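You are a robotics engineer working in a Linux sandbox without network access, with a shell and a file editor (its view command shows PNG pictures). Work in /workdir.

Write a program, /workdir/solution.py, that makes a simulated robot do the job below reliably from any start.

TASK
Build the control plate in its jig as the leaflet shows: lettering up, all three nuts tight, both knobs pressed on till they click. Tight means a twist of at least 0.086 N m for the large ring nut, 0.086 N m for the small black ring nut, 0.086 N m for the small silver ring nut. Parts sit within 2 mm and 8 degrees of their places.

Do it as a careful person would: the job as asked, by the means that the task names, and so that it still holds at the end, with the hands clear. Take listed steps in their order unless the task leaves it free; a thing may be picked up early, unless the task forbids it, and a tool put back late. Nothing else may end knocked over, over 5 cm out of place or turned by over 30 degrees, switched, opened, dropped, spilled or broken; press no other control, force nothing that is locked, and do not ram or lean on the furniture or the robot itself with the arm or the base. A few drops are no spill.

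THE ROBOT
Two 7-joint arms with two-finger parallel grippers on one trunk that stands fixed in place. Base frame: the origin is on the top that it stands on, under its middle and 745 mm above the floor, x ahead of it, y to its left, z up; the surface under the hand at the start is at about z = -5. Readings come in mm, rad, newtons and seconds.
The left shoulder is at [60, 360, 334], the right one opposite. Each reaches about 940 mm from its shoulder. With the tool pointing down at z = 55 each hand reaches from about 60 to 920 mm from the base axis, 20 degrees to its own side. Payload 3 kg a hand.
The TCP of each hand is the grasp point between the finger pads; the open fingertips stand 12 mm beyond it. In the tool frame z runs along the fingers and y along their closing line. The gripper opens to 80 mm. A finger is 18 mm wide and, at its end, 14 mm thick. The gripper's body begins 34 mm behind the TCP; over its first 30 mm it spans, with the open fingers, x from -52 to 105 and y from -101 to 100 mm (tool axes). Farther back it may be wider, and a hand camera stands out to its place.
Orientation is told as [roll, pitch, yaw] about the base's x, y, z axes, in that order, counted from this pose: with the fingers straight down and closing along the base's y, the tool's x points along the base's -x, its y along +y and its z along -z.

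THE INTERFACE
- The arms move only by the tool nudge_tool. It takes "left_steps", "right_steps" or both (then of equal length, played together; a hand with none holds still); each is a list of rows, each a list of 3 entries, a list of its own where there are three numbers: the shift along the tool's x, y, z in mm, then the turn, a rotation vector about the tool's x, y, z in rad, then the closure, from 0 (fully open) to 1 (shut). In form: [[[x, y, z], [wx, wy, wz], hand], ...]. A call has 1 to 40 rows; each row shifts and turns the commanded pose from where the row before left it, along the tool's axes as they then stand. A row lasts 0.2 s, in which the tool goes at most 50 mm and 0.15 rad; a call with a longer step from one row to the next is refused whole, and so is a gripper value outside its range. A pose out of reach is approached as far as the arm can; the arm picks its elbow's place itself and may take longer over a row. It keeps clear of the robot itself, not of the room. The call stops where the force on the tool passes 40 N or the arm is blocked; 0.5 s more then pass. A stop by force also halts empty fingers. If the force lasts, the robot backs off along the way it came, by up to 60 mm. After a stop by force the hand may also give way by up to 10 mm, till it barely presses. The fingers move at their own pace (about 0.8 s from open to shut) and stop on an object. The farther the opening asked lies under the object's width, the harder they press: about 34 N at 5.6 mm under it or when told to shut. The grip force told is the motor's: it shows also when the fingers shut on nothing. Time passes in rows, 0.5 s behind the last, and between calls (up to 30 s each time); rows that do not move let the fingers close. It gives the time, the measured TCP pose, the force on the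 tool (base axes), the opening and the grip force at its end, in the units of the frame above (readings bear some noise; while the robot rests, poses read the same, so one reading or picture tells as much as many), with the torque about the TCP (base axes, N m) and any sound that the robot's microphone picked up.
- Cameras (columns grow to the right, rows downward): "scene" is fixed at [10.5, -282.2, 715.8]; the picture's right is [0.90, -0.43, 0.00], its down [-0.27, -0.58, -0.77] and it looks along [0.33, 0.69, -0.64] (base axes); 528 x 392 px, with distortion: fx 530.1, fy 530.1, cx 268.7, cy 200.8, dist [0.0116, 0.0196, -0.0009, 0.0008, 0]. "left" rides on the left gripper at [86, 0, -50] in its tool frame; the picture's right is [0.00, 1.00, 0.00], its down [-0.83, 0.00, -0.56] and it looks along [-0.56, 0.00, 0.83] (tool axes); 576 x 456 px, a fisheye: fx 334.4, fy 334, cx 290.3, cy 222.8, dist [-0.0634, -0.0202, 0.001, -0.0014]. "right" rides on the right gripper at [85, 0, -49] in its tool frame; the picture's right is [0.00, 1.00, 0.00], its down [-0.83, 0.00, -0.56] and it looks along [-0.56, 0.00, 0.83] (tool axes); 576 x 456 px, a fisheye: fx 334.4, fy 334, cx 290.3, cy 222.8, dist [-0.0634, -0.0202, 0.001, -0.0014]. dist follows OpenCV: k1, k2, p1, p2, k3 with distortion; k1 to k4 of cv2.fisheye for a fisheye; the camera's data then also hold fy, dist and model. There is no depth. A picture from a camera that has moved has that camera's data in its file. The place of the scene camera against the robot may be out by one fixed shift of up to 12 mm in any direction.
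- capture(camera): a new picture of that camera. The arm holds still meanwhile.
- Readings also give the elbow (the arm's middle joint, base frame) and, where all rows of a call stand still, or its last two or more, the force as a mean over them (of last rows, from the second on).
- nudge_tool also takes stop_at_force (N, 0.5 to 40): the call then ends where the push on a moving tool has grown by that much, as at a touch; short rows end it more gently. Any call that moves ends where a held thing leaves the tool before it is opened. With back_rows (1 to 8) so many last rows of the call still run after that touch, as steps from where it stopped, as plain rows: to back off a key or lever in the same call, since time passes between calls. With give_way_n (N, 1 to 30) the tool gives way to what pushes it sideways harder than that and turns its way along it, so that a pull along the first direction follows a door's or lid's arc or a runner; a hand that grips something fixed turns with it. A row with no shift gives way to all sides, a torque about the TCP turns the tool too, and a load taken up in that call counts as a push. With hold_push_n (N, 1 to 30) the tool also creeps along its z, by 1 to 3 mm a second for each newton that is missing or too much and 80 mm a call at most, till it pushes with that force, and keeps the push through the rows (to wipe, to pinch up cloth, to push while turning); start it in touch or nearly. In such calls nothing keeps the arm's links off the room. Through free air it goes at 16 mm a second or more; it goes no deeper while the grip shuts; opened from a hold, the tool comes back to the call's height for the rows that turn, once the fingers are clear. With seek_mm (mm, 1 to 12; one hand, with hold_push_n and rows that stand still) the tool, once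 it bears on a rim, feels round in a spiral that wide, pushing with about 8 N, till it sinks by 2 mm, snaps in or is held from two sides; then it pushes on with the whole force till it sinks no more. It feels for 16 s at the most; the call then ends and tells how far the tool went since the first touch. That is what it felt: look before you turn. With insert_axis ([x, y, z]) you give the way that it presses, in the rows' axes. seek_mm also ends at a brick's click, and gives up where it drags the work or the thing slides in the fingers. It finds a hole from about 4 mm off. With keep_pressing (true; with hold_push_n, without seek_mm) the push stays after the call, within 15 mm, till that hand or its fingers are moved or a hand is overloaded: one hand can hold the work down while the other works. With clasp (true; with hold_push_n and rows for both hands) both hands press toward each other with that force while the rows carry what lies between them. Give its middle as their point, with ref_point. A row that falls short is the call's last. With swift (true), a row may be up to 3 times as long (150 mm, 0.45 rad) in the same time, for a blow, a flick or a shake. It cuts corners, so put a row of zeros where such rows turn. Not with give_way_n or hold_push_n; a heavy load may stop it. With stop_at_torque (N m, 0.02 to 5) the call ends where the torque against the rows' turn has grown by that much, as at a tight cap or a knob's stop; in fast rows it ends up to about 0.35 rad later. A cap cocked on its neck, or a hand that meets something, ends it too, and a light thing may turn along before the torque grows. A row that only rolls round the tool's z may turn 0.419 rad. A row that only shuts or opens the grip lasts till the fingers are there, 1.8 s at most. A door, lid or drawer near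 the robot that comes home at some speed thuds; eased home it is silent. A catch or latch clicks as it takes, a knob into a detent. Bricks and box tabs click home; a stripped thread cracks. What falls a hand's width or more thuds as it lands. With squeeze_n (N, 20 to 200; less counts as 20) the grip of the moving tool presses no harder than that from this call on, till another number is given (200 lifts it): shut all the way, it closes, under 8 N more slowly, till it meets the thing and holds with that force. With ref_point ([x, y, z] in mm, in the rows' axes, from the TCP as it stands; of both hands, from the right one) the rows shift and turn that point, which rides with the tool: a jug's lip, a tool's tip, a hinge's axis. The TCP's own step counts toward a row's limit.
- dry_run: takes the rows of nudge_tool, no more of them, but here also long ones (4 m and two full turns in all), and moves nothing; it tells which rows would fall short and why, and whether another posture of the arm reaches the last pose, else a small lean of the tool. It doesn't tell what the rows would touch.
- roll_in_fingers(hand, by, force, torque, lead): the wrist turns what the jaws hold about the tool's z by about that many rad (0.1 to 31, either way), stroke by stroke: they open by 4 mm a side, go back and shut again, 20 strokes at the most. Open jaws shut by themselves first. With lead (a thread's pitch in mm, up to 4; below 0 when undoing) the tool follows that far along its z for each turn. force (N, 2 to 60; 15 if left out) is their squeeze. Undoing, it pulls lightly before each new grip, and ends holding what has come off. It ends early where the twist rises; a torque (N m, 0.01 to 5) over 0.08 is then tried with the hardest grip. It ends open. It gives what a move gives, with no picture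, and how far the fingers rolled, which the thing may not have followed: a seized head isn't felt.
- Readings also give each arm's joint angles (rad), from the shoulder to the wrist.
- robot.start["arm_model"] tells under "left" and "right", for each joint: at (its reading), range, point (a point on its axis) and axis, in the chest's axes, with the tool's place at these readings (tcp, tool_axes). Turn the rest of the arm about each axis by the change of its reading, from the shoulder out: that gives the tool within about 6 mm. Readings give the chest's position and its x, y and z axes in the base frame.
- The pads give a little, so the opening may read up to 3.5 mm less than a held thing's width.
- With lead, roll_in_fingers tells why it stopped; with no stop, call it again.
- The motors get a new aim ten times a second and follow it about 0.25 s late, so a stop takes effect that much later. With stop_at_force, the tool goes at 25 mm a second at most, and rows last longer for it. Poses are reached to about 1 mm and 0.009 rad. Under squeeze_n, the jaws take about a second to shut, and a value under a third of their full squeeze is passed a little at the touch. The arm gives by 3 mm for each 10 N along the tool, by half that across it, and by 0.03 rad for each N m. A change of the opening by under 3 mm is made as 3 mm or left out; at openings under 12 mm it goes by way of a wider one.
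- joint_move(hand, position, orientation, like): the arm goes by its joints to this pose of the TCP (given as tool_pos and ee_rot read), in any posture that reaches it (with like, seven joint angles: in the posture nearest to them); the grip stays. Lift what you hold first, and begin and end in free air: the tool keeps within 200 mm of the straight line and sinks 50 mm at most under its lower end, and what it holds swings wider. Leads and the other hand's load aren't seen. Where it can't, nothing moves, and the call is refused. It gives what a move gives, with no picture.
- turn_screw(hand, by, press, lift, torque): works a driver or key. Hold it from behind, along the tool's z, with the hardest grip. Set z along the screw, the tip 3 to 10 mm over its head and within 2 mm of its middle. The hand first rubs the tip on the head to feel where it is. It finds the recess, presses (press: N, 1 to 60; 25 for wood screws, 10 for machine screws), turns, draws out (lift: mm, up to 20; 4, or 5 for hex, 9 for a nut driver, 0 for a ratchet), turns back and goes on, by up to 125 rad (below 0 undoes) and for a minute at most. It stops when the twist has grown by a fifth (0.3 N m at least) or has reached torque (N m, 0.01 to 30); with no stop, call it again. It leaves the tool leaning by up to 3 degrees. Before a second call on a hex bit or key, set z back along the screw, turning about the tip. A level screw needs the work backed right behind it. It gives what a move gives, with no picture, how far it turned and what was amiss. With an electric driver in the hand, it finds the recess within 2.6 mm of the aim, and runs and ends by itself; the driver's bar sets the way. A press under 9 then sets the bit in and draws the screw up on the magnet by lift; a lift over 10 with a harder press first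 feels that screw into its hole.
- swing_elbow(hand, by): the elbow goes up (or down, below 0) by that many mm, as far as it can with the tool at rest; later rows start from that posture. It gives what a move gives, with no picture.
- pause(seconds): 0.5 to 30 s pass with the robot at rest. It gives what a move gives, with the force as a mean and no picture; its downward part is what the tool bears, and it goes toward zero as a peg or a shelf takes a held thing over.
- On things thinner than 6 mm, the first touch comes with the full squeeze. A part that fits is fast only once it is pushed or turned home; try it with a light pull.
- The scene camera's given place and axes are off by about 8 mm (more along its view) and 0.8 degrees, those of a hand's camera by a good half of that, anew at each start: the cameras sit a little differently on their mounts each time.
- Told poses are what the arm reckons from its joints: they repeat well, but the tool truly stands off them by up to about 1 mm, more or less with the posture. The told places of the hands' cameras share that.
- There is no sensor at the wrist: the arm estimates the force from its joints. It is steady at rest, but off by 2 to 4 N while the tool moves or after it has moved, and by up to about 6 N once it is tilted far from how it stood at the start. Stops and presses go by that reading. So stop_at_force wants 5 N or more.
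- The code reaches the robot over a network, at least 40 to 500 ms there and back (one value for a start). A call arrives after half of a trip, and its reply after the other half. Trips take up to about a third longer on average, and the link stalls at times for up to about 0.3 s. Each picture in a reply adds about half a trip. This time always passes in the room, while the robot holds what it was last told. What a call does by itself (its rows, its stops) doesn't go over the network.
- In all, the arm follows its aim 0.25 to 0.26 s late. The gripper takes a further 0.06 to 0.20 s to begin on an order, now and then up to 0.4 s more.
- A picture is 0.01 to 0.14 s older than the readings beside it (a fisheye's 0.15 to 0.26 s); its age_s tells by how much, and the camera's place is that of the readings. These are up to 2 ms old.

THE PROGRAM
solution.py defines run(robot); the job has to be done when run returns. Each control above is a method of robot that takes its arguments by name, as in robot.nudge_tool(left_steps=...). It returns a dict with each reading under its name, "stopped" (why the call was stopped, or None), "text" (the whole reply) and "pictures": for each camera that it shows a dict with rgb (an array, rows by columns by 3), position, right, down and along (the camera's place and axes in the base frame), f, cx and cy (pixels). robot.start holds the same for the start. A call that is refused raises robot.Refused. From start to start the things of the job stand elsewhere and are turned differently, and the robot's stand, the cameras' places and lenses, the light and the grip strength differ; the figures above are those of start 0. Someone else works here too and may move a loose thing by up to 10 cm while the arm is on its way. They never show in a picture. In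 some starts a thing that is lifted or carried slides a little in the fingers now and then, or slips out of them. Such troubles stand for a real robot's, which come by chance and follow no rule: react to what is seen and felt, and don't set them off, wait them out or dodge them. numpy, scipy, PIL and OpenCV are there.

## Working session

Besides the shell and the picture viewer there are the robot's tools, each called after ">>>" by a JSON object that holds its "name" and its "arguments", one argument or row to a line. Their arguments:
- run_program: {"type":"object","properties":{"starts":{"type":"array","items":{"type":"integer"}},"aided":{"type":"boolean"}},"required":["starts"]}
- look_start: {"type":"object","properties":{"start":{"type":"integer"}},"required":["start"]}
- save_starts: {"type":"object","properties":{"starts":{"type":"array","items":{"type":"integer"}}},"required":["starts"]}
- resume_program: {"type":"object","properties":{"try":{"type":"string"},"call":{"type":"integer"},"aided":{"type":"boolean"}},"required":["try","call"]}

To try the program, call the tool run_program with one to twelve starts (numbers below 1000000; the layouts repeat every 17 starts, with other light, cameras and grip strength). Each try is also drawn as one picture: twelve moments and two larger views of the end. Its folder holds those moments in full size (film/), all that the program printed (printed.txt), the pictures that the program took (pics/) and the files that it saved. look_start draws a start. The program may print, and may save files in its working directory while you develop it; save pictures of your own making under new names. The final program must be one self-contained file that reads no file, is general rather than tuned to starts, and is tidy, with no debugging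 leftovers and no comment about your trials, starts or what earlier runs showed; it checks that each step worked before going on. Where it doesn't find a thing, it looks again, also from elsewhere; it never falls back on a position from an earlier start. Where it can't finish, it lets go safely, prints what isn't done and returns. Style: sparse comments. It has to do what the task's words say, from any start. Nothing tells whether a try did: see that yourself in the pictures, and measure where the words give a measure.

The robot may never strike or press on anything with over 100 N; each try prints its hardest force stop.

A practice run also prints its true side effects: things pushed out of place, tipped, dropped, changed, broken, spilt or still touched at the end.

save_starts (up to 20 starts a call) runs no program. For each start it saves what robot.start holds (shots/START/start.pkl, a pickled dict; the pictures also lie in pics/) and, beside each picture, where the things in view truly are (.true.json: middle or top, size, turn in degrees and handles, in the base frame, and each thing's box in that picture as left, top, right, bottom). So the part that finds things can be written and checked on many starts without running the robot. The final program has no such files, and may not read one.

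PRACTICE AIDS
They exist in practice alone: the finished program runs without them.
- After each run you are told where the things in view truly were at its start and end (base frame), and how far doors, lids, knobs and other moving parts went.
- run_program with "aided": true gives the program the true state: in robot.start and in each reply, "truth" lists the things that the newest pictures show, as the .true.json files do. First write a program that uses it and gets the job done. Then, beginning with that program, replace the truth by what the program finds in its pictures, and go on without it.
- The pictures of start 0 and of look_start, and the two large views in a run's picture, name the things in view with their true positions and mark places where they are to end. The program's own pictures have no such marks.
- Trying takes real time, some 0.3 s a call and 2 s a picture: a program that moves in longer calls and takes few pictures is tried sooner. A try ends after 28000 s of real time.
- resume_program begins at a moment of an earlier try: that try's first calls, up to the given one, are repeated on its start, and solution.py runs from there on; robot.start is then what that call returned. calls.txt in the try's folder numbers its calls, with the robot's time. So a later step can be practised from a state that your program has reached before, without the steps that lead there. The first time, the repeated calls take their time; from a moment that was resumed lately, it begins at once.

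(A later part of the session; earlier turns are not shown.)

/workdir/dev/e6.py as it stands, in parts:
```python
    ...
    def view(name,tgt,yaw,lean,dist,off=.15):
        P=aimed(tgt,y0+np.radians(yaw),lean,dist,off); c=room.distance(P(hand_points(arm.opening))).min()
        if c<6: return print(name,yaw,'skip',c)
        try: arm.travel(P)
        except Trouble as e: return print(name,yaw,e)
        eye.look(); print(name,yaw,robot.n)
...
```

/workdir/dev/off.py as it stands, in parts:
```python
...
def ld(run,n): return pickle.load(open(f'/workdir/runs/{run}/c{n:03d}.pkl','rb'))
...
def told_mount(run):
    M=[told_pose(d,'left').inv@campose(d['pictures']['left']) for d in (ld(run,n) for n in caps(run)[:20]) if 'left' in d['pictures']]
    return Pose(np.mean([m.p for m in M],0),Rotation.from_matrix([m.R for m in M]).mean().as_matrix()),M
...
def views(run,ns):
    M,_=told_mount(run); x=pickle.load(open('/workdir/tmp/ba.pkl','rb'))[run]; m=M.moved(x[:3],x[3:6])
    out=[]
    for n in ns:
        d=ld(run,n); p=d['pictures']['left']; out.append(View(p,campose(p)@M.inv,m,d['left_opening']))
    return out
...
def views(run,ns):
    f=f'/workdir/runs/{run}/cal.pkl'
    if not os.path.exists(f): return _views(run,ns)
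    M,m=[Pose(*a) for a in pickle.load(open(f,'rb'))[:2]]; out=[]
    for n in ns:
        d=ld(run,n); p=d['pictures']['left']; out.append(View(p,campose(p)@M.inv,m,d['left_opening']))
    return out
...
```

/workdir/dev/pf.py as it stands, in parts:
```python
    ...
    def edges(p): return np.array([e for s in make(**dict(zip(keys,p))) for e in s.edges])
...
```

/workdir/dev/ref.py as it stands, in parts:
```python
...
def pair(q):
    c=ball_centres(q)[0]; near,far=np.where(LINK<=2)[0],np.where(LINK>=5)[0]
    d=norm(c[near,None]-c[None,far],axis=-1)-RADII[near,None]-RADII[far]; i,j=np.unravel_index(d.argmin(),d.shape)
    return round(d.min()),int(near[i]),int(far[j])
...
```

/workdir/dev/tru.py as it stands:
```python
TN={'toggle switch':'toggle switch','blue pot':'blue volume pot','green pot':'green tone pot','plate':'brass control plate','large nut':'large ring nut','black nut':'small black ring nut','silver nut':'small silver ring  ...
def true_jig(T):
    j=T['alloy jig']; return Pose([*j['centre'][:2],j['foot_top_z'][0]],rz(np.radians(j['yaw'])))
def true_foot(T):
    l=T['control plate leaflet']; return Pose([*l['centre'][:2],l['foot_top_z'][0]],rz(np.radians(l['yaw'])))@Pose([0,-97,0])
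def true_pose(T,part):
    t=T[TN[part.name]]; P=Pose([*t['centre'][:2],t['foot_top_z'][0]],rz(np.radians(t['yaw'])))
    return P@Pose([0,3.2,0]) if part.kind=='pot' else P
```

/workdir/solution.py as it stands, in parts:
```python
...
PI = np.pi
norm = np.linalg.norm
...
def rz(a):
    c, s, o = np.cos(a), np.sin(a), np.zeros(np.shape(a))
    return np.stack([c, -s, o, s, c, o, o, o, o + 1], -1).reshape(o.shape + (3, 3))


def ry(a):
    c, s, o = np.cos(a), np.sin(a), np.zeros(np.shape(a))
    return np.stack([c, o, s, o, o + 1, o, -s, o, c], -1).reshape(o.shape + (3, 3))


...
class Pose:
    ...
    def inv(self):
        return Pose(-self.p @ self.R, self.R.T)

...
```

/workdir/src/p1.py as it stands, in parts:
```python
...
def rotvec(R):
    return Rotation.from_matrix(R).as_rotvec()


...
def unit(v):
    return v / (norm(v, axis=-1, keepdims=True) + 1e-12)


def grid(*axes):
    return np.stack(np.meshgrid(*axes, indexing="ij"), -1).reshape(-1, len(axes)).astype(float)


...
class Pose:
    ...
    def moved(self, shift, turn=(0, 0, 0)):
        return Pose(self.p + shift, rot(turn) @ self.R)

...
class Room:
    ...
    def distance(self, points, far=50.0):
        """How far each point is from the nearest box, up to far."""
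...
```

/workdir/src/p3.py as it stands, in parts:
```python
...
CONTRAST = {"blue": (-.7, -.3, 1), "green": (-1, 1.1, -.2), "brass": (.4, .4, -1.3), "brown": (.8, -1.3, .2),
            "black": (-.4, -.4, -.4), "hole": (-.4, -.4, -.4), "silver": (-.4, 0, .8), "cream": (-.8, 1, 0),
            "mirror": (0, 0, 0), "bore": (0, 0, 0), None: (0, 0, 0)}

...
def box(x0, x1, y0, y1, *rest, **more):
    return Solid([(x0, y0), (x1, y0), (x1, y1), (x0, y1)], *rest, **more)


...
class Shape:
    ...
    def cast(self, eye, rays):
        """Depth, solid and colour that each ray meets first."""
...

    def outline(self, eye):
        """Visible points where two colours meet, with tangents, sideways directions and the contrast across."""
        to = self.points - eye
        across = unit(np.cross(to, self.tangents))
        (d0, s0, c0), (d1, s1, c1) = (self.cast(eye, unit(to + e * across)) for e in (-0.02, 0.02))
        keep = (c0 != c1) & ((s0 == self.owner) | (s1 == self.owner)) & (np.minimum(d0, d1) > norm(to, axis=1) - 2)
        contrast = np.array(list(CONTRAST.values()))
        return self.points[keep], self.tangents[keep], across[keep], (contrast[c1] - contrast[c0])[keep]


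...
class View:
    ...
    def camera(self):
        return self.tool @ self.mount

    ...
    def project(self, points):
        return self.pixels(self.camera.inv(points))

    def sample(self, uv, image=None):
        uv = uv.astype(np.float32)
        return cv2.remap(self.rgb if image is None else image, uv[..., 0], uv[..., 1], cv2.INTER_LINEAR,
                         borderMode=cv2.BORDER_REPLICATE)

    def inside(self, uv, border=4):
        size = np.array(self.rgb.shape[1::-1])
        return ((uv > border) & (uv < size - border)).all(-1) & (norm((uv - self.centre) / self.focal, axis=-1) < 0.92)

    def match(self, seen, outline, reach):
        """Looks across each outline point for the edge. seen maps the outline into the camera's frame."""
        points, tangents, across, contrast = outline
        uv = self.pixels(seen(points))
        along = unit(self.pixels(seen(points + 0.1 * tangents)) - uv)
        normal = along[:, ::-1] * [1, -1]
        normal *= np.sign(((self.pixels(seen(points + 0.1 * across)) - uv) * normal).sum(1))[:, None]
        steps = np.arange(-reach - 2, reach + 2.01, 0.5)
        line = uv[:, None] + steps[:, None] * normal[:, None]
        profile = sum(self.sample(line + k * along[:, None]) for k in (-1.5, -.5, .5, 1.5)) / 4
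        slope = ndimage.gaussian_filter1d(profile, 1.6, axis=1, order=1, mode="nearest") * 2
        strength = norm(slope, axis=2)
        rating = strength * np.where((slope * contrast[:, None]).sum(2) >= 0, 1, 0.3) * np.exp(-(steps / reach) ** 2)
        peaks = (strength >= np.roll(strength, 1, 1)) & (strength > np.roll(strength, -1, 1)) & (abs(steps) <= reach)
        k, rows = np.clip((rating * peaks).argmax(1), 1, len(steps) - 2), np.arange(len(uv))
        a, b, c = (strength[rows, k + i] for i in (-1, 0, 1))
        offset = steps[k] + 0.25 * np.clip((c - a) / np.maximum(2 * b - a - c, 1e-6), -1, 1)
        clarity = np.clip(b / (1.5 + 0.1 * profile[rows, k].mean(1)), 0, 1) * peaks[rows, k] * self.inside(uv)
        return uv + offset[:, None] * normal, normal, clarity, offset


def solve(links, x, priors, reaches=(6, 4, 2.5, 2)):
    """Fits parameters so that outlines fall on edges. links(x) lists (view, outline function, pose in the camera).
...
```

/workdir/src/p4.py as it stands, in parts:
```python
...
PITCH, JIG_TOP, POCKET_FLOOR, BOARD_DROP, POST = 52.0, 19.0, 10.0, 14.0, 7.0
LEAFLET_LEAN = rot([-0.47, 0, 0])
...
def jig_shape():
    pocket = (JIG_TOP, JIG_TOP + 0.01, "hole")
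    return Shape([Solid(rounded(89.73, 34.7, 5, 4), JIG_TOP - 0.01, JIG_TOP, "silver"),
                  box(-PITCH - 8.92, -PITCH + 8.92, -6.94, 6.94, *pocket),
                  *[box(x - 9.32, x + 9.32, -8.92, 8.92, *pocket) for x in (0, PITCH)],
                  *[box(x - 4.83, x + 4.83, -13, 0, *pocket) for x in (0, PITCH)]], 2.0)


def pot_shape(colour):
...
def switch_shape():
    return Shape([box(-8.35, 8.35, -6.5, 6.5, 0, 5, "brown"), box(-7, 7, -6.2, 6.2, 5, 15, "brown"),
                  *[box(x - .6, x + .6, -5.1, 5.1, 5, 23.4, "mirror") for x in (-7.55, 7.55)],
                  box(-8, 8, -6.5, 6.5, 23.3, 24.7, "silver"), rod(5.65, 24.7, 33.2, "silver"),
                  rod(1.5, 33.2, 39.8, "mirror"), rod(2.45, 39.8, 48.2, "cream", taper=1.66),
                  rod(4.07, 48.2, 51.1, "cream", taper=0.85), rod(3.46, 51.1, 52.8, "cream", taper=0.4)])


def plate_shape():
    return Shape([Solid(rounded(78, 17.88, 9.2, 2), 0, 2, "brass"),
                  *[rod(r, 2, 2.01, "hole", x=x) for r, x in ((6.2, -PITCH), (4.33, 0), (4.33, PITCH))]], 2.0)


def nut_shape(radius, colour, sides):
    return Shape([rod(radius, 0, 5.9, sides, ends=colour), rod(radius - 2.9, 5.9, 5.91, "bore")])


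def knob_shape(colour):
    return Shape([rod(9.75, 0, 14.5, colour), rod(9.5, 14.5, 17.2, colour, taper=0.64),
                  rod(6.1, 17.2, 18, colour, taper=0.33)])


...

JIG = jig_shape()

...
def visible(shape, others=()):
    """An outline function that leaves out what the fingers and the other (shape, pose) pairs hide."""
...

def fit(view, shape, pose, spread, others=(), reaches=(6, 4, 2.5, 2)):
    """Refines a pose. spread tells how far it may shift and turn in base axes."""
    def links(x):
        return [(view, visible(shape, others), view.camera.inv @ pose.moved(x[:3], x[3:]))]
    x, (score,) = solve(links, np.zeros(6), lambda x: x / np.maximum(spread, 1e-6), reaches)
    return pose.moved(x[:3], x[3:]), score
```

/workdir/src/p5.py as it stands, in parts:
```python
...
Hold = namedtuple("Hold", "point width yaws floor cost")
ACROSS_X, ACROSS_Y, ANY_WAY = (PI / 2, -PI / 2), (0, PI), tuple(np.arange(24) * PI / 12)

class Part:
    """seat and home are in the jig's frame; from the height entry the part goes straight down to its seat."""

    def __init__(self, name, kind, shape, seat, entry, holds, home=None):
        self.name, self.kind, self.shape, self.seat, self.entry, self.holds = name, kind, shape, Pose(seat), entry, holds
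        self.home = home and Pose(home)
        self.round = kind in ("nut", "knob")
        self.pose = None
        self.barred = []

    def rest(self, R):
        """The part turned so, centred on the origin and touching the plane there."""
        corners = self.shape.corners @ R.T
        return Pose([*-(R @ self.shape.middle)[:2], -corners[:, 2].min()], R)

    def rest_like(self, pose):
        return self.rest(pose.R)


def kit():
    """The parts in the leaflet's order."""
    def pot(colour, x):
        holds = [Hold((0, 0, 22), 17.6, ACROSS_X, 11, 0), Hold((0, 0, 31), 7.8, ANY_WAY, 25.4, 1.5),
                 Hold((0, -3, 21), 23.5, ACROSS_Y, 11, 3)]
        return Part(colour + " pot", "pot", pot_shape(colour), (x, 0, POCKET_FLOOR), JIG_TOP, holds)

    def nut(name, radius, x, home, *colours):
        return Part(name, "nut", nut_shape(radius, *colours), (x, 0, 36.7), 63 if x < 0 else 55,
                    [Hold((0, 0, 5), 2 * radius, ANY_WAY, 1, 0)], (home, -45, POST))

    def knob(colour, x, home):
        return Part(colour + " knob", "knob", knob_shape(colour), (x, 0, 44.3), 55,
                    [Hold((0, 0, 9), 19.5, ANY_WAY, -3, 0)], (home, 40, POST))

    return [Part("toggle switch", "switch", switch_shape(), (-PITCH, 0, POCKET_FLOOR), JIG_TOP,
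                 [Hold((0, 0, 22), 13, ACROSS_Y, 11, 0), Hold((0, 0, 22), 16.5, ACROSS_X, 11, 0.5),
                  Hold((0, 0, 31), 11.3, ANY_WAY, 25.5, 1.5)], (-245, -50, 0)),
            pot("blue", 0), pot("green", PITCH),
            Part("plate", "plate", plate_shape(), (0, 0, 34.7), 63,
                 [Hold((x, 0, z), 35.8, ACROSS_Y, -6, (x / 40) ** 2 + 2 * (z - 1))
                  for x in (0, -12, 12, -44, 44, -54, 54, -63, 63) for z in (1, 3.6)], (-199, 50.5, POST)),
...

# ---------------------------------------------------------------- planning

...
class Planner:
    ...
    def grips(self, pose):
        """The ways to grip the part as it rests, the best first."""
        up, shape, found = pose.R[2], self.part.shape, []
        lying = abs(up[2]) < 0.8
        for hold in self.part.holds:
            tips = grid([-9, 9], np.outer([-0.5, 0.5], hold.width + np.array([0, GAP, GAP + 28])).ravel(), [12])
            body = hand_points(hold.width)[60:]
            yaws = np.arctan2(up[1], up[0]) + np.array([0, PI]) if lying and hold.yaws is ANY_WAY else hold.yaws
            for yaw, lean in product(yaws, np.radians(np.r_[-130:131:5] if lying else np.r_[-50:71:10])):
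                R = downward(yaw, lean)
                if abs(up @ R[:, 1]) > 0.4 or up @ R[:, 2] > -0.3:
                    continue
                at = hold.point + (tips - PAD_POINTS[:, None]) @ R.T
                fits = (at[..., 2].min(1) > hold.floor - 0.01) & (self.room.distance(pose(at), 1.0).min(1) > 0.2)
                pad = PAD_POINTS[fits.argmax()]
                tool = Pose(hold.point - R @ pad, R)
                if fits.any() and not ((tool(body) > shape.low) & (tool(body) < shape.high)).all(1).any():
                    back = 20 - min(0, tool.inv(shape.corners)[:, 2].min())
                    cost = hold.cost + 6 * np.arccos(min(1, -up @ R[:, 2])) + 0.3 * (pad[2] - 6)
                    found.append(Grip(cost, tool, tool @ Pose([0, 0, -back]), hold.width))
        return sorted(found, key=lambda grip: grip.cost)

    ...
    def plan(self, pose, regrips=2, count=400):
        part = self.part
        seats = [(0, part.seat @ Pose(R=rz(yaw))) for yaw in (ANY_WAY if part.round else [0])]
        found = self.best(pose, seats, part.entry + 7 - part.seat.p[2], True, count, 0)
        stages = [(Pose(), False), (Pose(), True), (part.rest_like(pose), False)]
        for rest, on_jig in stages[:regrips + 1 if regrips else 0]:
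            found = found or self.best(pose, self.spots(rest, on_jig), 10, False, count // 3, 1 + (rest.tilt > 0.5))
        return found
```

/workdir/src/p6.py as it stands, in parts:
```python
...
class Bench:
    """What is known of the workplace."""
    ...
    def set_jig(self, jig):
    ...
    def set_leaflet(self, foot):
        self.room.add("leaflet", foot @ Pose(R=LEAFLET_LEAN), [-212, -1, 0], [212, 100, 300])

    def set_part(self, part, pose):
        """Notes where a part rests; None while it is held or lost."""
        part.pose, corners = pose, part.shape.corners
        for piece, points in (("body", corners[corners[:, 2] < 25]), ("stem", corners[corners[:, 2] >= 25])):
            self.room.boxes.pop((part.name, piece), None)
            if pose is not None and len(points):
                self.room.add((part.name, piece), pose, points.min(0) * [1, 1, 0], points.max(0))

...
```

```bash
cd /workdir && python3 - <<'E'
s=open('src/p3.py').read()
s=s.replace('''"mirror": (0, 0, 0), "bore"''','''"paper": (.6, .4, -.2), "mirror": (0, 0, 0), "bore"''')
s=s.replace('''    def match(self, seen, outline, reach):''','''    def slopes(self, blur):
        """Colour gradients along columns and rows, relative to the brightness."""
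        smooth = cv2.GaussianBlur(self.rgb, (0, 0), blur)
        scale = np.float32(np.hypot(blur, 1)) / (1.5 + 0.1 * smooth.mean(2, keepdims=True))
        return [np.gradient(smooth, axis=axis) * scale for axis in (1, 0)]

    def salience(self, colour, scale):
        """How much each pixel stands out from its surroundings; scale is in pixels per mm."""
        around = cv2.medianBlur(self.rgb.astype(np.uint8), 2 * int(min(45 * scale, 100)) + 1).astype(np.float32)
        change = (self.rgb - around) / (around.mean(2, keepdims=True) + 30)
        distinct = colour in ("blue", "green", "brass", "black")
        return (np.maximum(change @ CONTRAST[colour], 0) if distinct else norm(change, axis=2)).astype(np.float32)

    def match(self, seen, outline, reach):''')
open('src/p3.py','w').write(s)
s=open('src/p4.py').read()
a=s.index('def fit(')
s=s[:a]+'''def fit(view, shape, pose, spread, others=(), reaches=(6, 4, 2.5, 2), axes=np.eye(3)):
    """Refines a pose. spread tells how far it may shift along the axes and turn about its middle."""
    def placed(x):
        turned = pose.moved(axes @ x[:3], axes @ x[3:])
        return turned.moved((pose.R - turned.R) @ shape.middle)

    def links(x):
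        return [(view, visible(shape, others), view.camera.inv @ placed(x))]

    x, (score,) = solve(links, np.zeros(6), lambda x: x / np.maximum(spread, 1e-6), reaches)
    return placed(x), score


def scan(view, shape, poses, shifts, blur):
    """Slides each pose to where its outline lies best on edges. Returns (score, pose) pairs, the best first."""
    slopes, found = view.slopes(blur), []
    for pose in poses:
        edge = shape.outline(pose.inv(view.camera.p), 1 + len(shape.points) // 600)
        points, tangents, across, contrast = (column[::1 + len(column) // 120] for column in edge)
        places = pose(points) + shifts[:, None]
        uv = view.project(places)
        along = unit(view.project(places + 0.1 * tangents @ pose.R.T) - uv).astype(np.float32)
        du, dv = (view.sample(uv, slope) for slope in slopes)
        step = dv * along[..., :1] - du * along[..., 1:]
        sharp = norm(step, axis=2) - norm(du * along[..., :1] + dv * along[..., 1:], axis=2)
        scores = (np.tanh(sharp.clip(0)) * ((step * contrast).sum(2) >= 0) * view.inside(uv)).mean(1)
        found.append((scores.max(), pose.moved(shifts[scores.argmax()])))
    return sorted(found, key=lambda pair: -pair[0])


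def shows_colour(view, shape, pose, colour):
    """Whether the faces that should have a colour do."""
    eye = pose.inv(view.camera.p)
    points = grid(*np.linspace(shape.low, shape.high, 9).T)
    points = points[shape.cast(eye, unit(points - eye))[2] == list(CONTRAST).index(colour)]
    if len(points) < 10:
        return True
    r, g, b = np.median(view.sample(view.project(pose(points))[None])[0], 0) / np.percentile(view.rgb, 65)
    return {"blue": b > 1.2 * max(r, g), "green": g > 1.15 * max(r, b), "brass": b < 0.6 * r,
            "black": g < 0.6}.get(colour, g > 0.45)
'''
open('src/p4.py','w').write(s)
s=open('src/p3.py').read()
s=s.replace('''    def outline(self, eye):
        """Visible points where two colours meet, with tangents, sideways directions and the contrast across."""
        to = self.points - eye
        across = unit(np.cross(to, self.tangents))
''','''    def outline(self, eye, stride=1):
        """Visible points where two colours meet, with tangents, sideways directions and the contrast across."""
        points, tangents, owner = self.points[::stride], self.tangents[::stride], self.owner[::stride]
        to = points - eye
        across = unit(np.cross(to, tangents))
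''').replace("((s0 == self.owner) | (s1 == self.owner))","((s0 == owner) | (s1 == owner))").replace("return self.points[keep], self.tangents[keep], across","return points[keep], tangents[keep], across")
open('src/p3.py','w').write(s)

s=open('src/p5.py').read()
a=s.index('class Part:'); b=s.index('# ---------------------------------------------------------------- planning')
s=s[:a]+'''class Part:
    """seat and home are in the jig's frame; from the height entry the part goes straight down to its seat."""

    def __init__(self, name, colour, shape, seat, entry, holds, home=None):
        self.name, self.colour, self.shape, self.entry, self.holds = name, colour, shape, entry, holds
        self.seat, self.home = Pose(seat), home and Pose(home)
        self.kind = name.split()[-1]
        self.round = self.kind in ("nut", "knob")
        self.pose = self.last_seen = None
        self.barred = []

    def rest(self, R):
        """The part turned so, centred on the origin and touching the plane there."""
        return Pose([*-(R @ self.shape.middle)[:2], -(self.shape.corners @ R[2]).min()], R)

    def rests(self):
        """The ways that the part can stand or lie."""
        period = {"pot": 2 * PI, "plate": 2 * PI, "switch": PI}.get(self.kind, 0.1)
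        standing = [rz(yaw) for yaw in np.arange(0, period, PI / (36 if self.kind == "plate" else 12))]
        lying = [rz(yaw) @ ry(PI / 2) @ rz(roll) for yaw in ANY_WAY for roll in np.arange(0, period, PI / 2)]
        return [self.rest(R) for R in standing + lying * (self.kind != "plate")]


def kit():
    """The parts in the leaflet's order."""
    def pot(colour, x):
        holds = [Hold((0, 0, 22), 17.6, ACROSS_X, 11, 0), Hold((0, 0, 31), 7.8, ANY_WAY, 25.4, 1.5),
                 Hold((0, -3, 21), 23.5, ACROSS_Y, 11, 3), Hold((0, 0, 40), 6, ANY_WAY, 33.4, 6)]
        return Part(colour + " pot", colour, pot_shape(colour), (x, 0, POCKET_FLOOR), JIG_TOP, holds)

    def nut(name, colour, radius, x, home):
        return Part(name, colour, nut_shape(radius, colour), (x, 0, 36.7), 63 if x < 0 else 55,
                    [Hold((0, 0, 5), 2 * radius, ANY_WAY, 1, 0)], (home, -45, POST))

    def knob(colour, x, home):
        return Part(colour + " knob", colour, knob_shape(colour), (x, 0, 44.3), 55,
                    [Hold((0, 0, 9), 19.5, ANY_WAY, -3, 0)], (home, 40, POST))

    return [Part("toggle switch", "cream", switch_shape(), (-PITCH, 0, POCKET_FLOOR), JIG_TOP,
                 [Hold((0, 0, 22), 13, ACROSS_Y, 11, 0), Hold((0, 0, 22), 16.5, ACROSS_X, 11, 0.5),
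                  Hold((0, 0, 31), 11.3, ANY_WAY, 25.5, 1.5)], (-245, -50, 0)),
            pot("blue", 0), pot("green", PITCH),
            Part("plate", "brass", plate_shape(), (0, 0, 34.7), 63,
                 [Hold((x, 0, z), 35.8, ACROSS_Y, -6, (x / 40) ** 2 + 2 * (z - 1))
                  for x in (0, -10, 10, -44, 44, -54, 54, -63, 63) for z in (1, 3.6)], (-199, 50.5, POST)),
            nut("large nut", "silver", 9.17, -PITCH, 140), nut("black nut", "black", 7.17, 0, 192),
            nut("silver nut", "silver", 7.17, PITCH, 244), knob("black", 0, 170), knob("cream", PITCH, 226)]


'''+s[b:]
s=s.replace("part.rest_like(pose)","part.rest(pose.R)").replace("np.r_[-50:71:10]","np.r_[-50:51:10, 55:71:5]")
open('src/p5.py','w').write(s)
s=open('src/p4.py').read()
s=s.replace('''def nut_shape(radius, colour, sides):
''','''def nut_shape(radius, colour):
    sides = "mirror" if colour == "silver" else colour
''').replace("JIG = jig_shape()",'JIG, LEAFLET = jig_shape(), Shape([box(-210, 210, 0, 0.01, 0, 120, "paper")], 6.0)')
open('src/p4.py','w').write(s)
s=open('src/p6.py').read()
s+='''
    def on_ground(self, points):
        """Base points dropped onto the jig, the board or the table."""
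        x, y, _ = self.jig.inv(points).T
        z = np.select([(abs(x) < 90) & (abs(y) < 35), (abs(x) < 280) & (abs(y) < 100)], [JIG_TOP, 0], -BOARD_DROP)
        return self.jig(np.stack([x, y, z], -1))

    def others(self, part=None):
        return [(other.shape, other.pose) for other in self.parts if other is not part and other.pose is not None]

    @staticmethod
    def spot_jig(view):
        poses = [Pose([300, 330, 9], rz(yaw - PI / 2)) for yaw in np.radians(np.r_[-24:25:3])]
        found = scan(view, JIG, poses, grid(np.r_[-120:121:4], np.r_[-220:221:4], [0]), 2.5)
        return max((fit(view, JIG, pose, [9, 9, 9, 0, 0, 0.1], (), (8, 5, 3, 2)) for _, pose in found[:3]),
                   key=lambda pair: pair[1])

    def spot_leaflet(self, view):
        poses = [self.jig @ Pose([0, 170, -BOARD_DROP], rz(yaw) @ LEAFLET_LEAN) for yaw in np.radians(np.r_[-20:21])]
        score, pose = scan(view, LEAFLET, poses, grid(np.r_[-150:151:5], np.r_[-55:70:3], [0]) @ self.jig.R.T, 2)[0]
        return pose @ Pose(R=LEAFLET_LEAN.T), score

    def sightings(self, view, part, near, radius, count):
        """Where a picture may show a part, as (score, pose) pairs, the best first."""
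        xs, ys = np.r_[-310:370:2], np.r_[-260:240:2]
        points = self.on_ground(self.jig(grid(xs, ys, [0]))) + [0, 0, min(part.shape.middle[2], 14)]
        scale, uv = view.focal[0] / norm(near - view.camera.p), view.project(points)
        heat = view.sample(uv.reshape(len(xs), -1, 2), cv2.GaussianBlur(
            view.salience(part.colour, scale), (0, 0), scale * part.shape.radius ** 0.5 * (3 if part.kind == "plate" else 1)))
        free = view.inside(uv) & (self.room.distance(points + [0, 0, 70], 3.0) > 2)
        for shape, pose in self.others(part):
            eye = pose.inv(view.camera.p)
            close = np.flatnonzero(norm(points - pose.p, axis=1) < 3 * shape.radius)
            free[close] &= np.isinf(shape.cast(eye, unit(pose.inv(points[close]) - eye))[0])
        heat = heat * (free / (1 + (norm((points - near)[:, :2], axis=1) / radius) ** 2)).reshape(heat.shape)
        peaks = (heat * (heat == ndimage.maximum_filter(heat, 15))).ravel()
        step = max(1.0, 1.3 / scale, part.shape.radius / 40)
        span = np.arange(-1, 1.01, step / (6 + part.shape.radius / 3)) * (6 + part.shape.radius / 3)
        found = []
        for i in np.argsort(-peaks)[:min(count, (peaks > 0.3 * peaks.max()).sum())]:
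            centre = self.on_ground(points[i])
            shifts = self.on_ground(centre + grid(span, span, [0])) - centre
            for _, pose in scan(view, part.shape, [rest.moved(centre) for rest in part.rests()], shifts, 0.7 * step * scale)[:4]:
                pose, score = fit(view, part.shape, pose, [3, 3, 0.5, 0.003, 0.003, 0.15], (), (4, 2.5, 2))
                if shows_colour(view, part.shape, pose, part.colour):
                    found.append((score, pose))
        return sorted(found, key=lambda pair: -pair[0])
'''
open('src/p6.py','w').write(s)
E
cat > dev/tper.py <<'E'
import sys; sys.path.insert(0,'/workdir/dev')
from off import *
exec(open('/workdir/dev/tru.py').read())
def TT(run,n): return {t['name']:t for t in ld(run,n)['truth']}
def pd(A,B): d=A.inv@B; return np.r_[d.p,np.degrees(rotvec(d.R))].round(1)
if __name__=='__main__':
  for run,n in [('008_start4',4),('008_start10',4),('015_start11',4),('007_start1',3),('007_start14',3),('020_start6',4),('020_start8',4)]:
    v,=views(run,[n]); T=TT(run,n); b=Bench(); t0=time.time(); m=v.mount; v.mount=told_mount(run)[0]
    J,s=b.spot_jig(v); print(run,'jig',pd(true_jig(T),J),round(s,2),round(time.time()-t0,1)); v.mount=m
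    J,s=fit(v,JIG,true_jig(T),[9,9,9,0,0,.1]); b.set_jig(true_jig(T)); t0=time.time()
    F,s=b.spot_leaflet(v); print('  leaflet',pd(true_foot(T),F),round(s,2),round(time.time()-t0,1)); b.set_leaflet(F)
    for p in b.parts:
        if p.home: b.set_part(p,b.jig@p.home)
    for p in b.parts[1:3]:
        t0=time.time(); S=b.sightings(v,p,b.jig.p,600,3); print('  ',p.name,round(time.time()-t0,1),[(round(s,2),pd(true_pose(T,p),P).round().astype(int).tolist()) for s,P in S[:4]])
E
python3 dev/tper.py
```

```text
008_start4 jig [ 6.4 -5.3 -2.3 -0.  -0.  -0.2] 0.97 4.3
  leaflet [ 3.1 -0.7  0.  -0.   0.   0. ] 0.55 2.6
   blue pot 3.8 []
   green pot 3.8 [(0.8, [3, -2, 0, 0, 0, 0]), (0.78, [3, -2, 0, 0, 0, 2]), (0.77, [4, -2, 0, 0, 0, -3]), (0.72, [11, -1, 9, 14, -89, 14])]
008_start10 jig [ 4.9 -1.4 -1.5 -0.   0.  -0.8] 0.98 4.3
  leaflet [ 0.4  0.7  0.  -0.   0.   0. ] 0.63 2.7
   blue pot 3.9 [(0.78, [0, -6, -14, 0, 0, -180]), (0.78, [0, 0, 0, 0, 0, 0]), (0.78, [0, 0, 0, 0, 0, -177]), (0.76, [0, -6, -14, 0, 0, -179])]
   green pot 4.0 [(0.68, [-1, 0, 0, 0, 0, -166]), (0.64, [-1, -1, 0, 0, 0, 180]), (0.63, [-1, -1, 0, 0, 0, -177]), (0.58, [-1, -1, 0, 0, 0, -143])]
015_start11 jig [ 3.3 -3.2  1.7  0.  -0.   0.6] 0.97 4.6
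  leaflet [-3.6  0.5  0.  -0.   0.   0. ] 0.49 2.8
   blue pot 4.2 []
   green pot 3.9 [(0.74, [0, 2, 0, 0, 0, -2]), (0.7, [0, 2, 0, 0, 0, 1]), (0.68, [0, 2, 0, 0, 0, 3]), (0.4, [-19, 2, 27, 42, 100, 100])]
007_start1 jig [ 6.7 -3.2 -2.1 -0.  -0.   0.4] 0.98 4.3
  leaflet [ 0.5 -0.6  0.  -0.   0.   0. ] 0.53 2.9
   blue pot 4.0 []
   green pot 4.0 [(0.65, [-2, -1, 0, 0, 0, 0]), (0.56, [-2, -2, 0, 0, 0, 53]), (0.55, [-2, -2, 0, 0, 0, 67]), (0.52, [-2, -1, 0, 0, 0, 155])]
007_start14 jig [-6.5  1.7 -1.7 -0.   0.  -0.7] 0.98 4.3
  leaflet [ 2.8 -0.   0.  -0.  -0.   1. ] 0.55 2.6
   blue pot 4.2 [(0.78, [1, 1, 0, 0, 0, -150]), (0.76, [1, 1, 0, 0, 0, -161]), (0.72, [2, 1, 0, 0, 0, -139]), (0.66, [2, 1, 0, 0, 0, -67])]
   green pot 4.2 [(0.74, [0, 2, 0, 0, 0, 10]), (0.73, [1, 1, 0, 0, 0, 4]), (0.7, [0, 1, 0, 0, 0, 70]), (0.68, [1, 1, 0, 0, 0, -6])]
020_start6 jig [ 6.7 -2.4  6.9 -0.  -0.   1. ] 0.96 4.2
  leaflet [ 2.8 -0.5  0.  -0.  -0.   0. ] 0.58 2.8
   blue pot 3.9 [(0.73, [-24, -3, 9, 120, -14, 120]), (0.7, [-26, -4, 13, 75, 60, 60]), (0.67, [-24, -3, 9, -63, 79, -79]), (0.55, [-24, -5, 9, 2, 90, -2])]
   green pot 4.0 [(0.75, [-5, 0, 0, 0, 0, -3]), (0.75, [-5, 0, 0, 0, 0, -7]), (0.73, [-5, 0, 0, 0, 0, -21]), (0.72, [-5, 0, 0, 0, 0, 12])]
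020_start8 jig [  1.8  -6.2 -10.4  -0.   -0.    0.6] 0.97 4.7
  leaflet [ 7.   0.6  0.  -0.  -0.   0. ] 0.5 2.8
   blue pot 3.9 []
   green pot 4.0 [(0.74, [-2, -5, 0, 0, 0, 0]), (0.72, [-2, -5, 0, 0, 0, 4]), (0.72, [-2, -5, 0, 0, 0, 4]), (0.72, [-2, -5, 0, 0, 0, 2])]
```

>>> {"name": "run_program", "arguments": {
  "starts": [12,5],
  "aided": true
}}

```text
start 12: the program crashed; ended at 0 s after 1 calls; force stops 0; side effects: none; picture: runs/021_start12/film.png
truly, at the start (base frame, mm): toggle switch middle [253.0, 654.0, 33.0], turned -91.0 degrees; blue volume pot middle [397.0, 338.0, 29.0], turned 88.0 degrees; green tone pot middle [307.0, 287.0, 29.0], turned 3.0 degrees; brass control plate middle [352.0, 606.0, 15.0], turned -91.0 degrees; large ring nut middle [252.0, 269.0, 17.0], turned -91.0 degrees; small black ring nut middle [251.0, 217.0, 17.0], turned -91.0 degrees; black dome knob middle [337.0, 237.0, 23.0], turned -91.0 degrees; small silver ring nut middle [251.0, 165.0, 17.0], turned -91.0 degrees; cream dome knob middle [336.0, 181.0, 23.0], turned -91.0 degrees; double-coil pickup leaflet middle [544.0, -186.0, 126.0], turned -91.0 degrees; bar magnet middle [344.0, -53.0, 16.0], turned -91.0 degrees; black bobbin middle [329.0, 47.0, 13.0], turned -91.0 degrees; control plate leaflet middle [548.0, 299.0, 126.0], turned -91.0 degrees; steel keeper bar middle [287.0, -52.0, 16.0], turned -91.0 degrees; cream bobbin middle [259.0, 48.0, 13.0], turned -91.0 degrees; alloy jig middle [299.0, 408.0, 17.0], turned -91.0 degrees
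truly, at the end (base frame, mm): toggle switch middle [253.0, 654.0, 33.0], turned -91.0 degrees; blue volume pot middle [397.0, 338.0, 29.0], turned 88.0 degrees; green tone pot middle [307.0, 287.0, 29.0], turned 3.0 degrees; brass control plate middle [352.0, 606.0, 15.0], turned -91.0 degrees; large ring nut middle [252.0, 269.0, 17.0], turned -91.0 degrees; small black ring nut middle [251.0, 217.0, 17.0], turned -91.0 degrees; black dome knob middle [337.0, 237.0, 23.0], turned -91.0 degrees; small silver ring nut middle [251.0, 165.0, 17.0], turned -91.0 degrees; cream dome knob middle [336.0, 181.0, 23.0], turned -91.0 degrees; double-coil pickup leaflet middle [544.0, -186.0, 126.0], turned -91.0 degrees; bar magnet middle [344.0, -53.0, 16.0], turned -91.0 degrees; black bobbin middle [329.0, 47.0, 13.0], turned -91.0 degrees; control plate leaflet middle [548.0, 299.0, 126.0], turned -91.0 degrees; steel keeper bar middle [287.0, -52.0, 16.0], turned -91.0 degrees; cream bobbin middle [259.0, 48.0, 13.0], turned -91.0 degrees; alloy jig middle [299.0, 408.0, 17.0], turned -91.0 degrees
Traceback (most recent call last):
  File "solution.py", line 1372, in run
    try: _run(SPY[0])
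         ~~~~^^^^^^^^
  File "solution.py", line 1281, in run
    job = Job(robot)
  File "solution.py", line 1343, in g
    r=f(*a,**k); after(r,*a); return r
  File "solution.py", line 1021, in __init__
    self.eye = Eye(robot, self.arm)
               ~~~^^^^^^^^^^^^^^^^^
  File "solution.py", line 643, in __init__
    self.mount = self.told_mount = arm.pose.inv @ self.told_camera(robot.capture(camera="left")["pictures"]["left"])
                                                                   ~~~~~~~~~~~~~^^^^^^^^^^^^^^^
  File "solution.py", line 1315, in call
    s.meta[s.n]=dict(s.slim(s.last),truth=r.get('truth')); s.log(s.n,'capture',d)
                                                           ~~~~~^^^^^^^^^^^^^^^^^
  File "solution.py", line 1302, in log
    def log(s,*a): print(*a,file=s.f,flush=True)
                   ~~~~~^^^^^^^^^^^^^^^^^^^^^^^^
TypeError: print() got an unexpected keyword argument 'file'

start 5: the program crashed; ended at 1 s after 1 calls; force stops 0; side effects: none; picture: runs/021_start5/film.png
truly, at the start (base frame, mm): toggle switch middle [163.0, 619.0, 35.0], turned -83.0 degrees; blue volume pot middle [324.0, 271.0, 31.0], turned 63.0 degrees; green tone pot middle [364.0, 561.0, 3.0], turned 166.0 degrees; brass control plate middle [268.0, 585.0, 17.0], turned -83.0 degrees; large ring nut middle [214.0, 237.0, 19.0], turned -83.0 degrees; small black ring nut middle [220.0, 185.0, 19.0], turned -83.0 degrees; black dome knob middle [302.0, 217.0, 25.0], turned -83.0 degrees; small silver ring nut middle [226.0, 134.0, 19.0], turned -83.0 degrees; cream dome knob middle [309.0, 162.0, 25.0], turned -83.0 degrees; control plate leaflet middle [515.0, 411.0, 127.0], turned -89.0 degrees; double-coil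 pickup leaflet middle [564.0, -174.0, 127.0], turned -83.0 degrees; bar magnet middle [348.0, -69.0, 17.0], turned -83.0 degrees; black bobbin middle [320.0, 28.0, 14.0], turned -83.0 degrees; alloy jig middle [242.0, 381.0, 18.0], turned -83.0 degrees; steel keeper bar middle [292.0, -76.0, 17.0], turned -83.0 degrees; control plate work board middle [242.0, 381.0, 9.0], turned -83.0 degrees
truly, at the end (base frame, mm): toggle switch middle [163.0, 619.0, 35.0], turned -83.0 degrees; blue volume pot middle [324.0, 271.0, 31.0], turned 63.0 degrees; green tone pot middle [364.0, 561.0, 3.0], turned 166.0 degrees; brass control plate middle [268.0, 585.0, 17.0], turned -83.0 degrees; large ring nut middle [214.0, 237.0, 19.0], turned -83.0 degrees; small black ring nut middle [220.0, 185.0, 19.0], turned -83.0 degrees; black dome knob middle [302.0, 217.0, 25.0], turned -83.0 degrees; small silver ring nut middle [226.0, 134.0, 19.0], turned -83.0 degrees; cream dome knob middle [309.0, 162.0, 25.0], turned -83.0 degrees; control plate leaflet middle [515.0, 411.0, 127.0], turned -89.0 degrees; double-coil pickup leaflet middle [564.0, -174.0, 127.0], turned -83.0 degrees; bar magnet middle [348.0, -69.0, 17.0], turned -83.0 degrees; black bobbin middle [320.0, 28.0, 14.0], turned -83.0 degrees; alloy jig middle [242.0, 381.0, 18.0], turned -83.0 degrees; steel keeper bar middle [292.0, -76.0, 17.0], turned -83.0 degrees; control plate work board middle [242.0, 381.0, 9.0], turned -83.0 degrees
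Traceback (most recent call last):
  File "solution.py", line 1372, in run
    try: _run(SPY[0])
         ~~~~^^^^^^^^
  File "solution.py", line 1281, in run
    job = Job(robot)
  File "solution.py", line 1343, in g
    r=f(*a,**k); after(r,*a); return r
  File "solution.py", line 1021, in __init__
    self.eye = Eye(robot, self.arm)
               ~~~^^^^^^^^^^^^^^^^^
  File "solution.py", line 643, in __init__
    self.mount = self.told_mount = arm.pose.inv @ self.told_camera(robot.capture(camera="left")["pictures"]["left"])
                                                                   ~~~~~~~~~~~~~^^^^^^^^^^^^^^^
  File "solution.py", line 1315, in call
    s.meta[s.n]=dict(s.slim(s.last),truth=r.get('truth')); s.log(s.n,'capture',d)
                                                           ~~~~~^^^^^^^^^^^^^^^^^
  File "solution.py", line 1302, in log
    def log(s,*a): print(*a,file=s.f,flush=True)
                   ~~~~~^^^^^^^^^^^^^^^^^^^^^^^^
TypeError: print() got an unexpected keyword argument 'file'
```

```bash
cd /workdir && sed -i 's/def log(s,\*a): print(\*a/def log(s,*a): builtins.print(*a/' dev/spy.py && sh d.sh && wc -l src/*.py
```

```text
  242 src/p1.py
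  160 src/p2.py
  163 src/p3.py
  174 src/p4.py
  161 src/p5.py
  101 src/p6.py
  290 src/p7.py
 1291 total
```

>>> {"name": "run_program", "arguments": {
  "starts": [12],
  "aided": true
}}

```text
start 12: the program ran to its end; ended at 102 s after 56 calls; force stops 0; side effects: none; picture: runs/022_start12/film.png
truly, at the start (base frame, mm): toggle switch middle [253.0, 654.0, 33.0], turned -91.0 degrees; blue volume pot middle [397.0, 338.0, 29.0], turned 88.0 degrees; green tone pot middle [307.0, 287.0, 29.0], turned 3.0 degrees; brass control plate middle [352.0, 606.0, 15.0], turned -91.0 degrees; large ring nut middle [252.0, 269.0, 17.0], turned -91.0 degrees; small black ring nut middle [251.0, 217.0, 17.0], turned -91.0 degrees; black dome knob middle [337.0, 237.0, 23.0], turned -91.0 degrees; small silver ring nut middle [251.0, 165.0, 17.0], turned -91.0 degrees; cream dome knob middle [336.0, 181.0, 23.0], turned -91.0 degrees; double-coil pickup leaflet middle [544.0, -186.0, 126.0], turned -91.0 degrees; bar magnet middle [344.0, -53.0, 16.0], turned -91.0 degrees; black bobbin middle [329.0, 47.0, 13.0], turned -91.0 degrees; control plate leaflet middle [548.0, 299.0, 126.0], turned -91.0 degrees; steel keeper bar middle [287.0, -52.0, 16.0], turned -91.0 degrees; cream bobbin middle [259.0, 48.0, 13.0], turned -91.0 degrees; alloy jig middle [299.0, 408.0, 17.0], turned -91.0 degrees
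truly, at the end (base frame, mm): toggle switch middle [385.0, 709.0, 2.0], turned 89.0 degrees; blue volume pot middle [397.0, 338.0, 29.0], turned 88.0 degrees; green tone pot middle [307.0, 287.0, 29.0], turned 3.0 degrees; brass control plate middle [352.0, 606.0, 15.0], turned -91.0 degrees; large ring nut middle [252.0, 269.0, 17.0], turned -91.0 degrees; small black ring nut middle [251.0, 217.0, 17.0], turned -91.0 degrees; black dome knob middle [337.0, 237.0, 23.0], turned -91.0 degrees; small silver ring nut middle [251.0, 165.0, 17.0], turned -91.0 degrees; cream dome knob middle [336.0, 181.0, 23.0], turned -91.0 degrees; control plate leaflet middle [548.0, 299.0, 126.0], turned -91.0 degrees; alloy jig middle [299.0, 408.0, 17.0], turned -91.0 degrees; control plate work board middle [299.0, 408.0, 7.0], turned -91.0 degrees; double-coil pickup leaflet middle [544.0, -186.0, 126.0], turned -91.0 degrees; black bobbin middle [329.0, 47.0, 13.0], turned -91.0 degrees
[48] Trying again: the arm was stopped on its way.
[49] Stopped: stop. Not fitted: toggle switch, blue pot, green pot, plate, large nut, black nut, silver nut, black knob, cream knob.
[56] real 92 s
```

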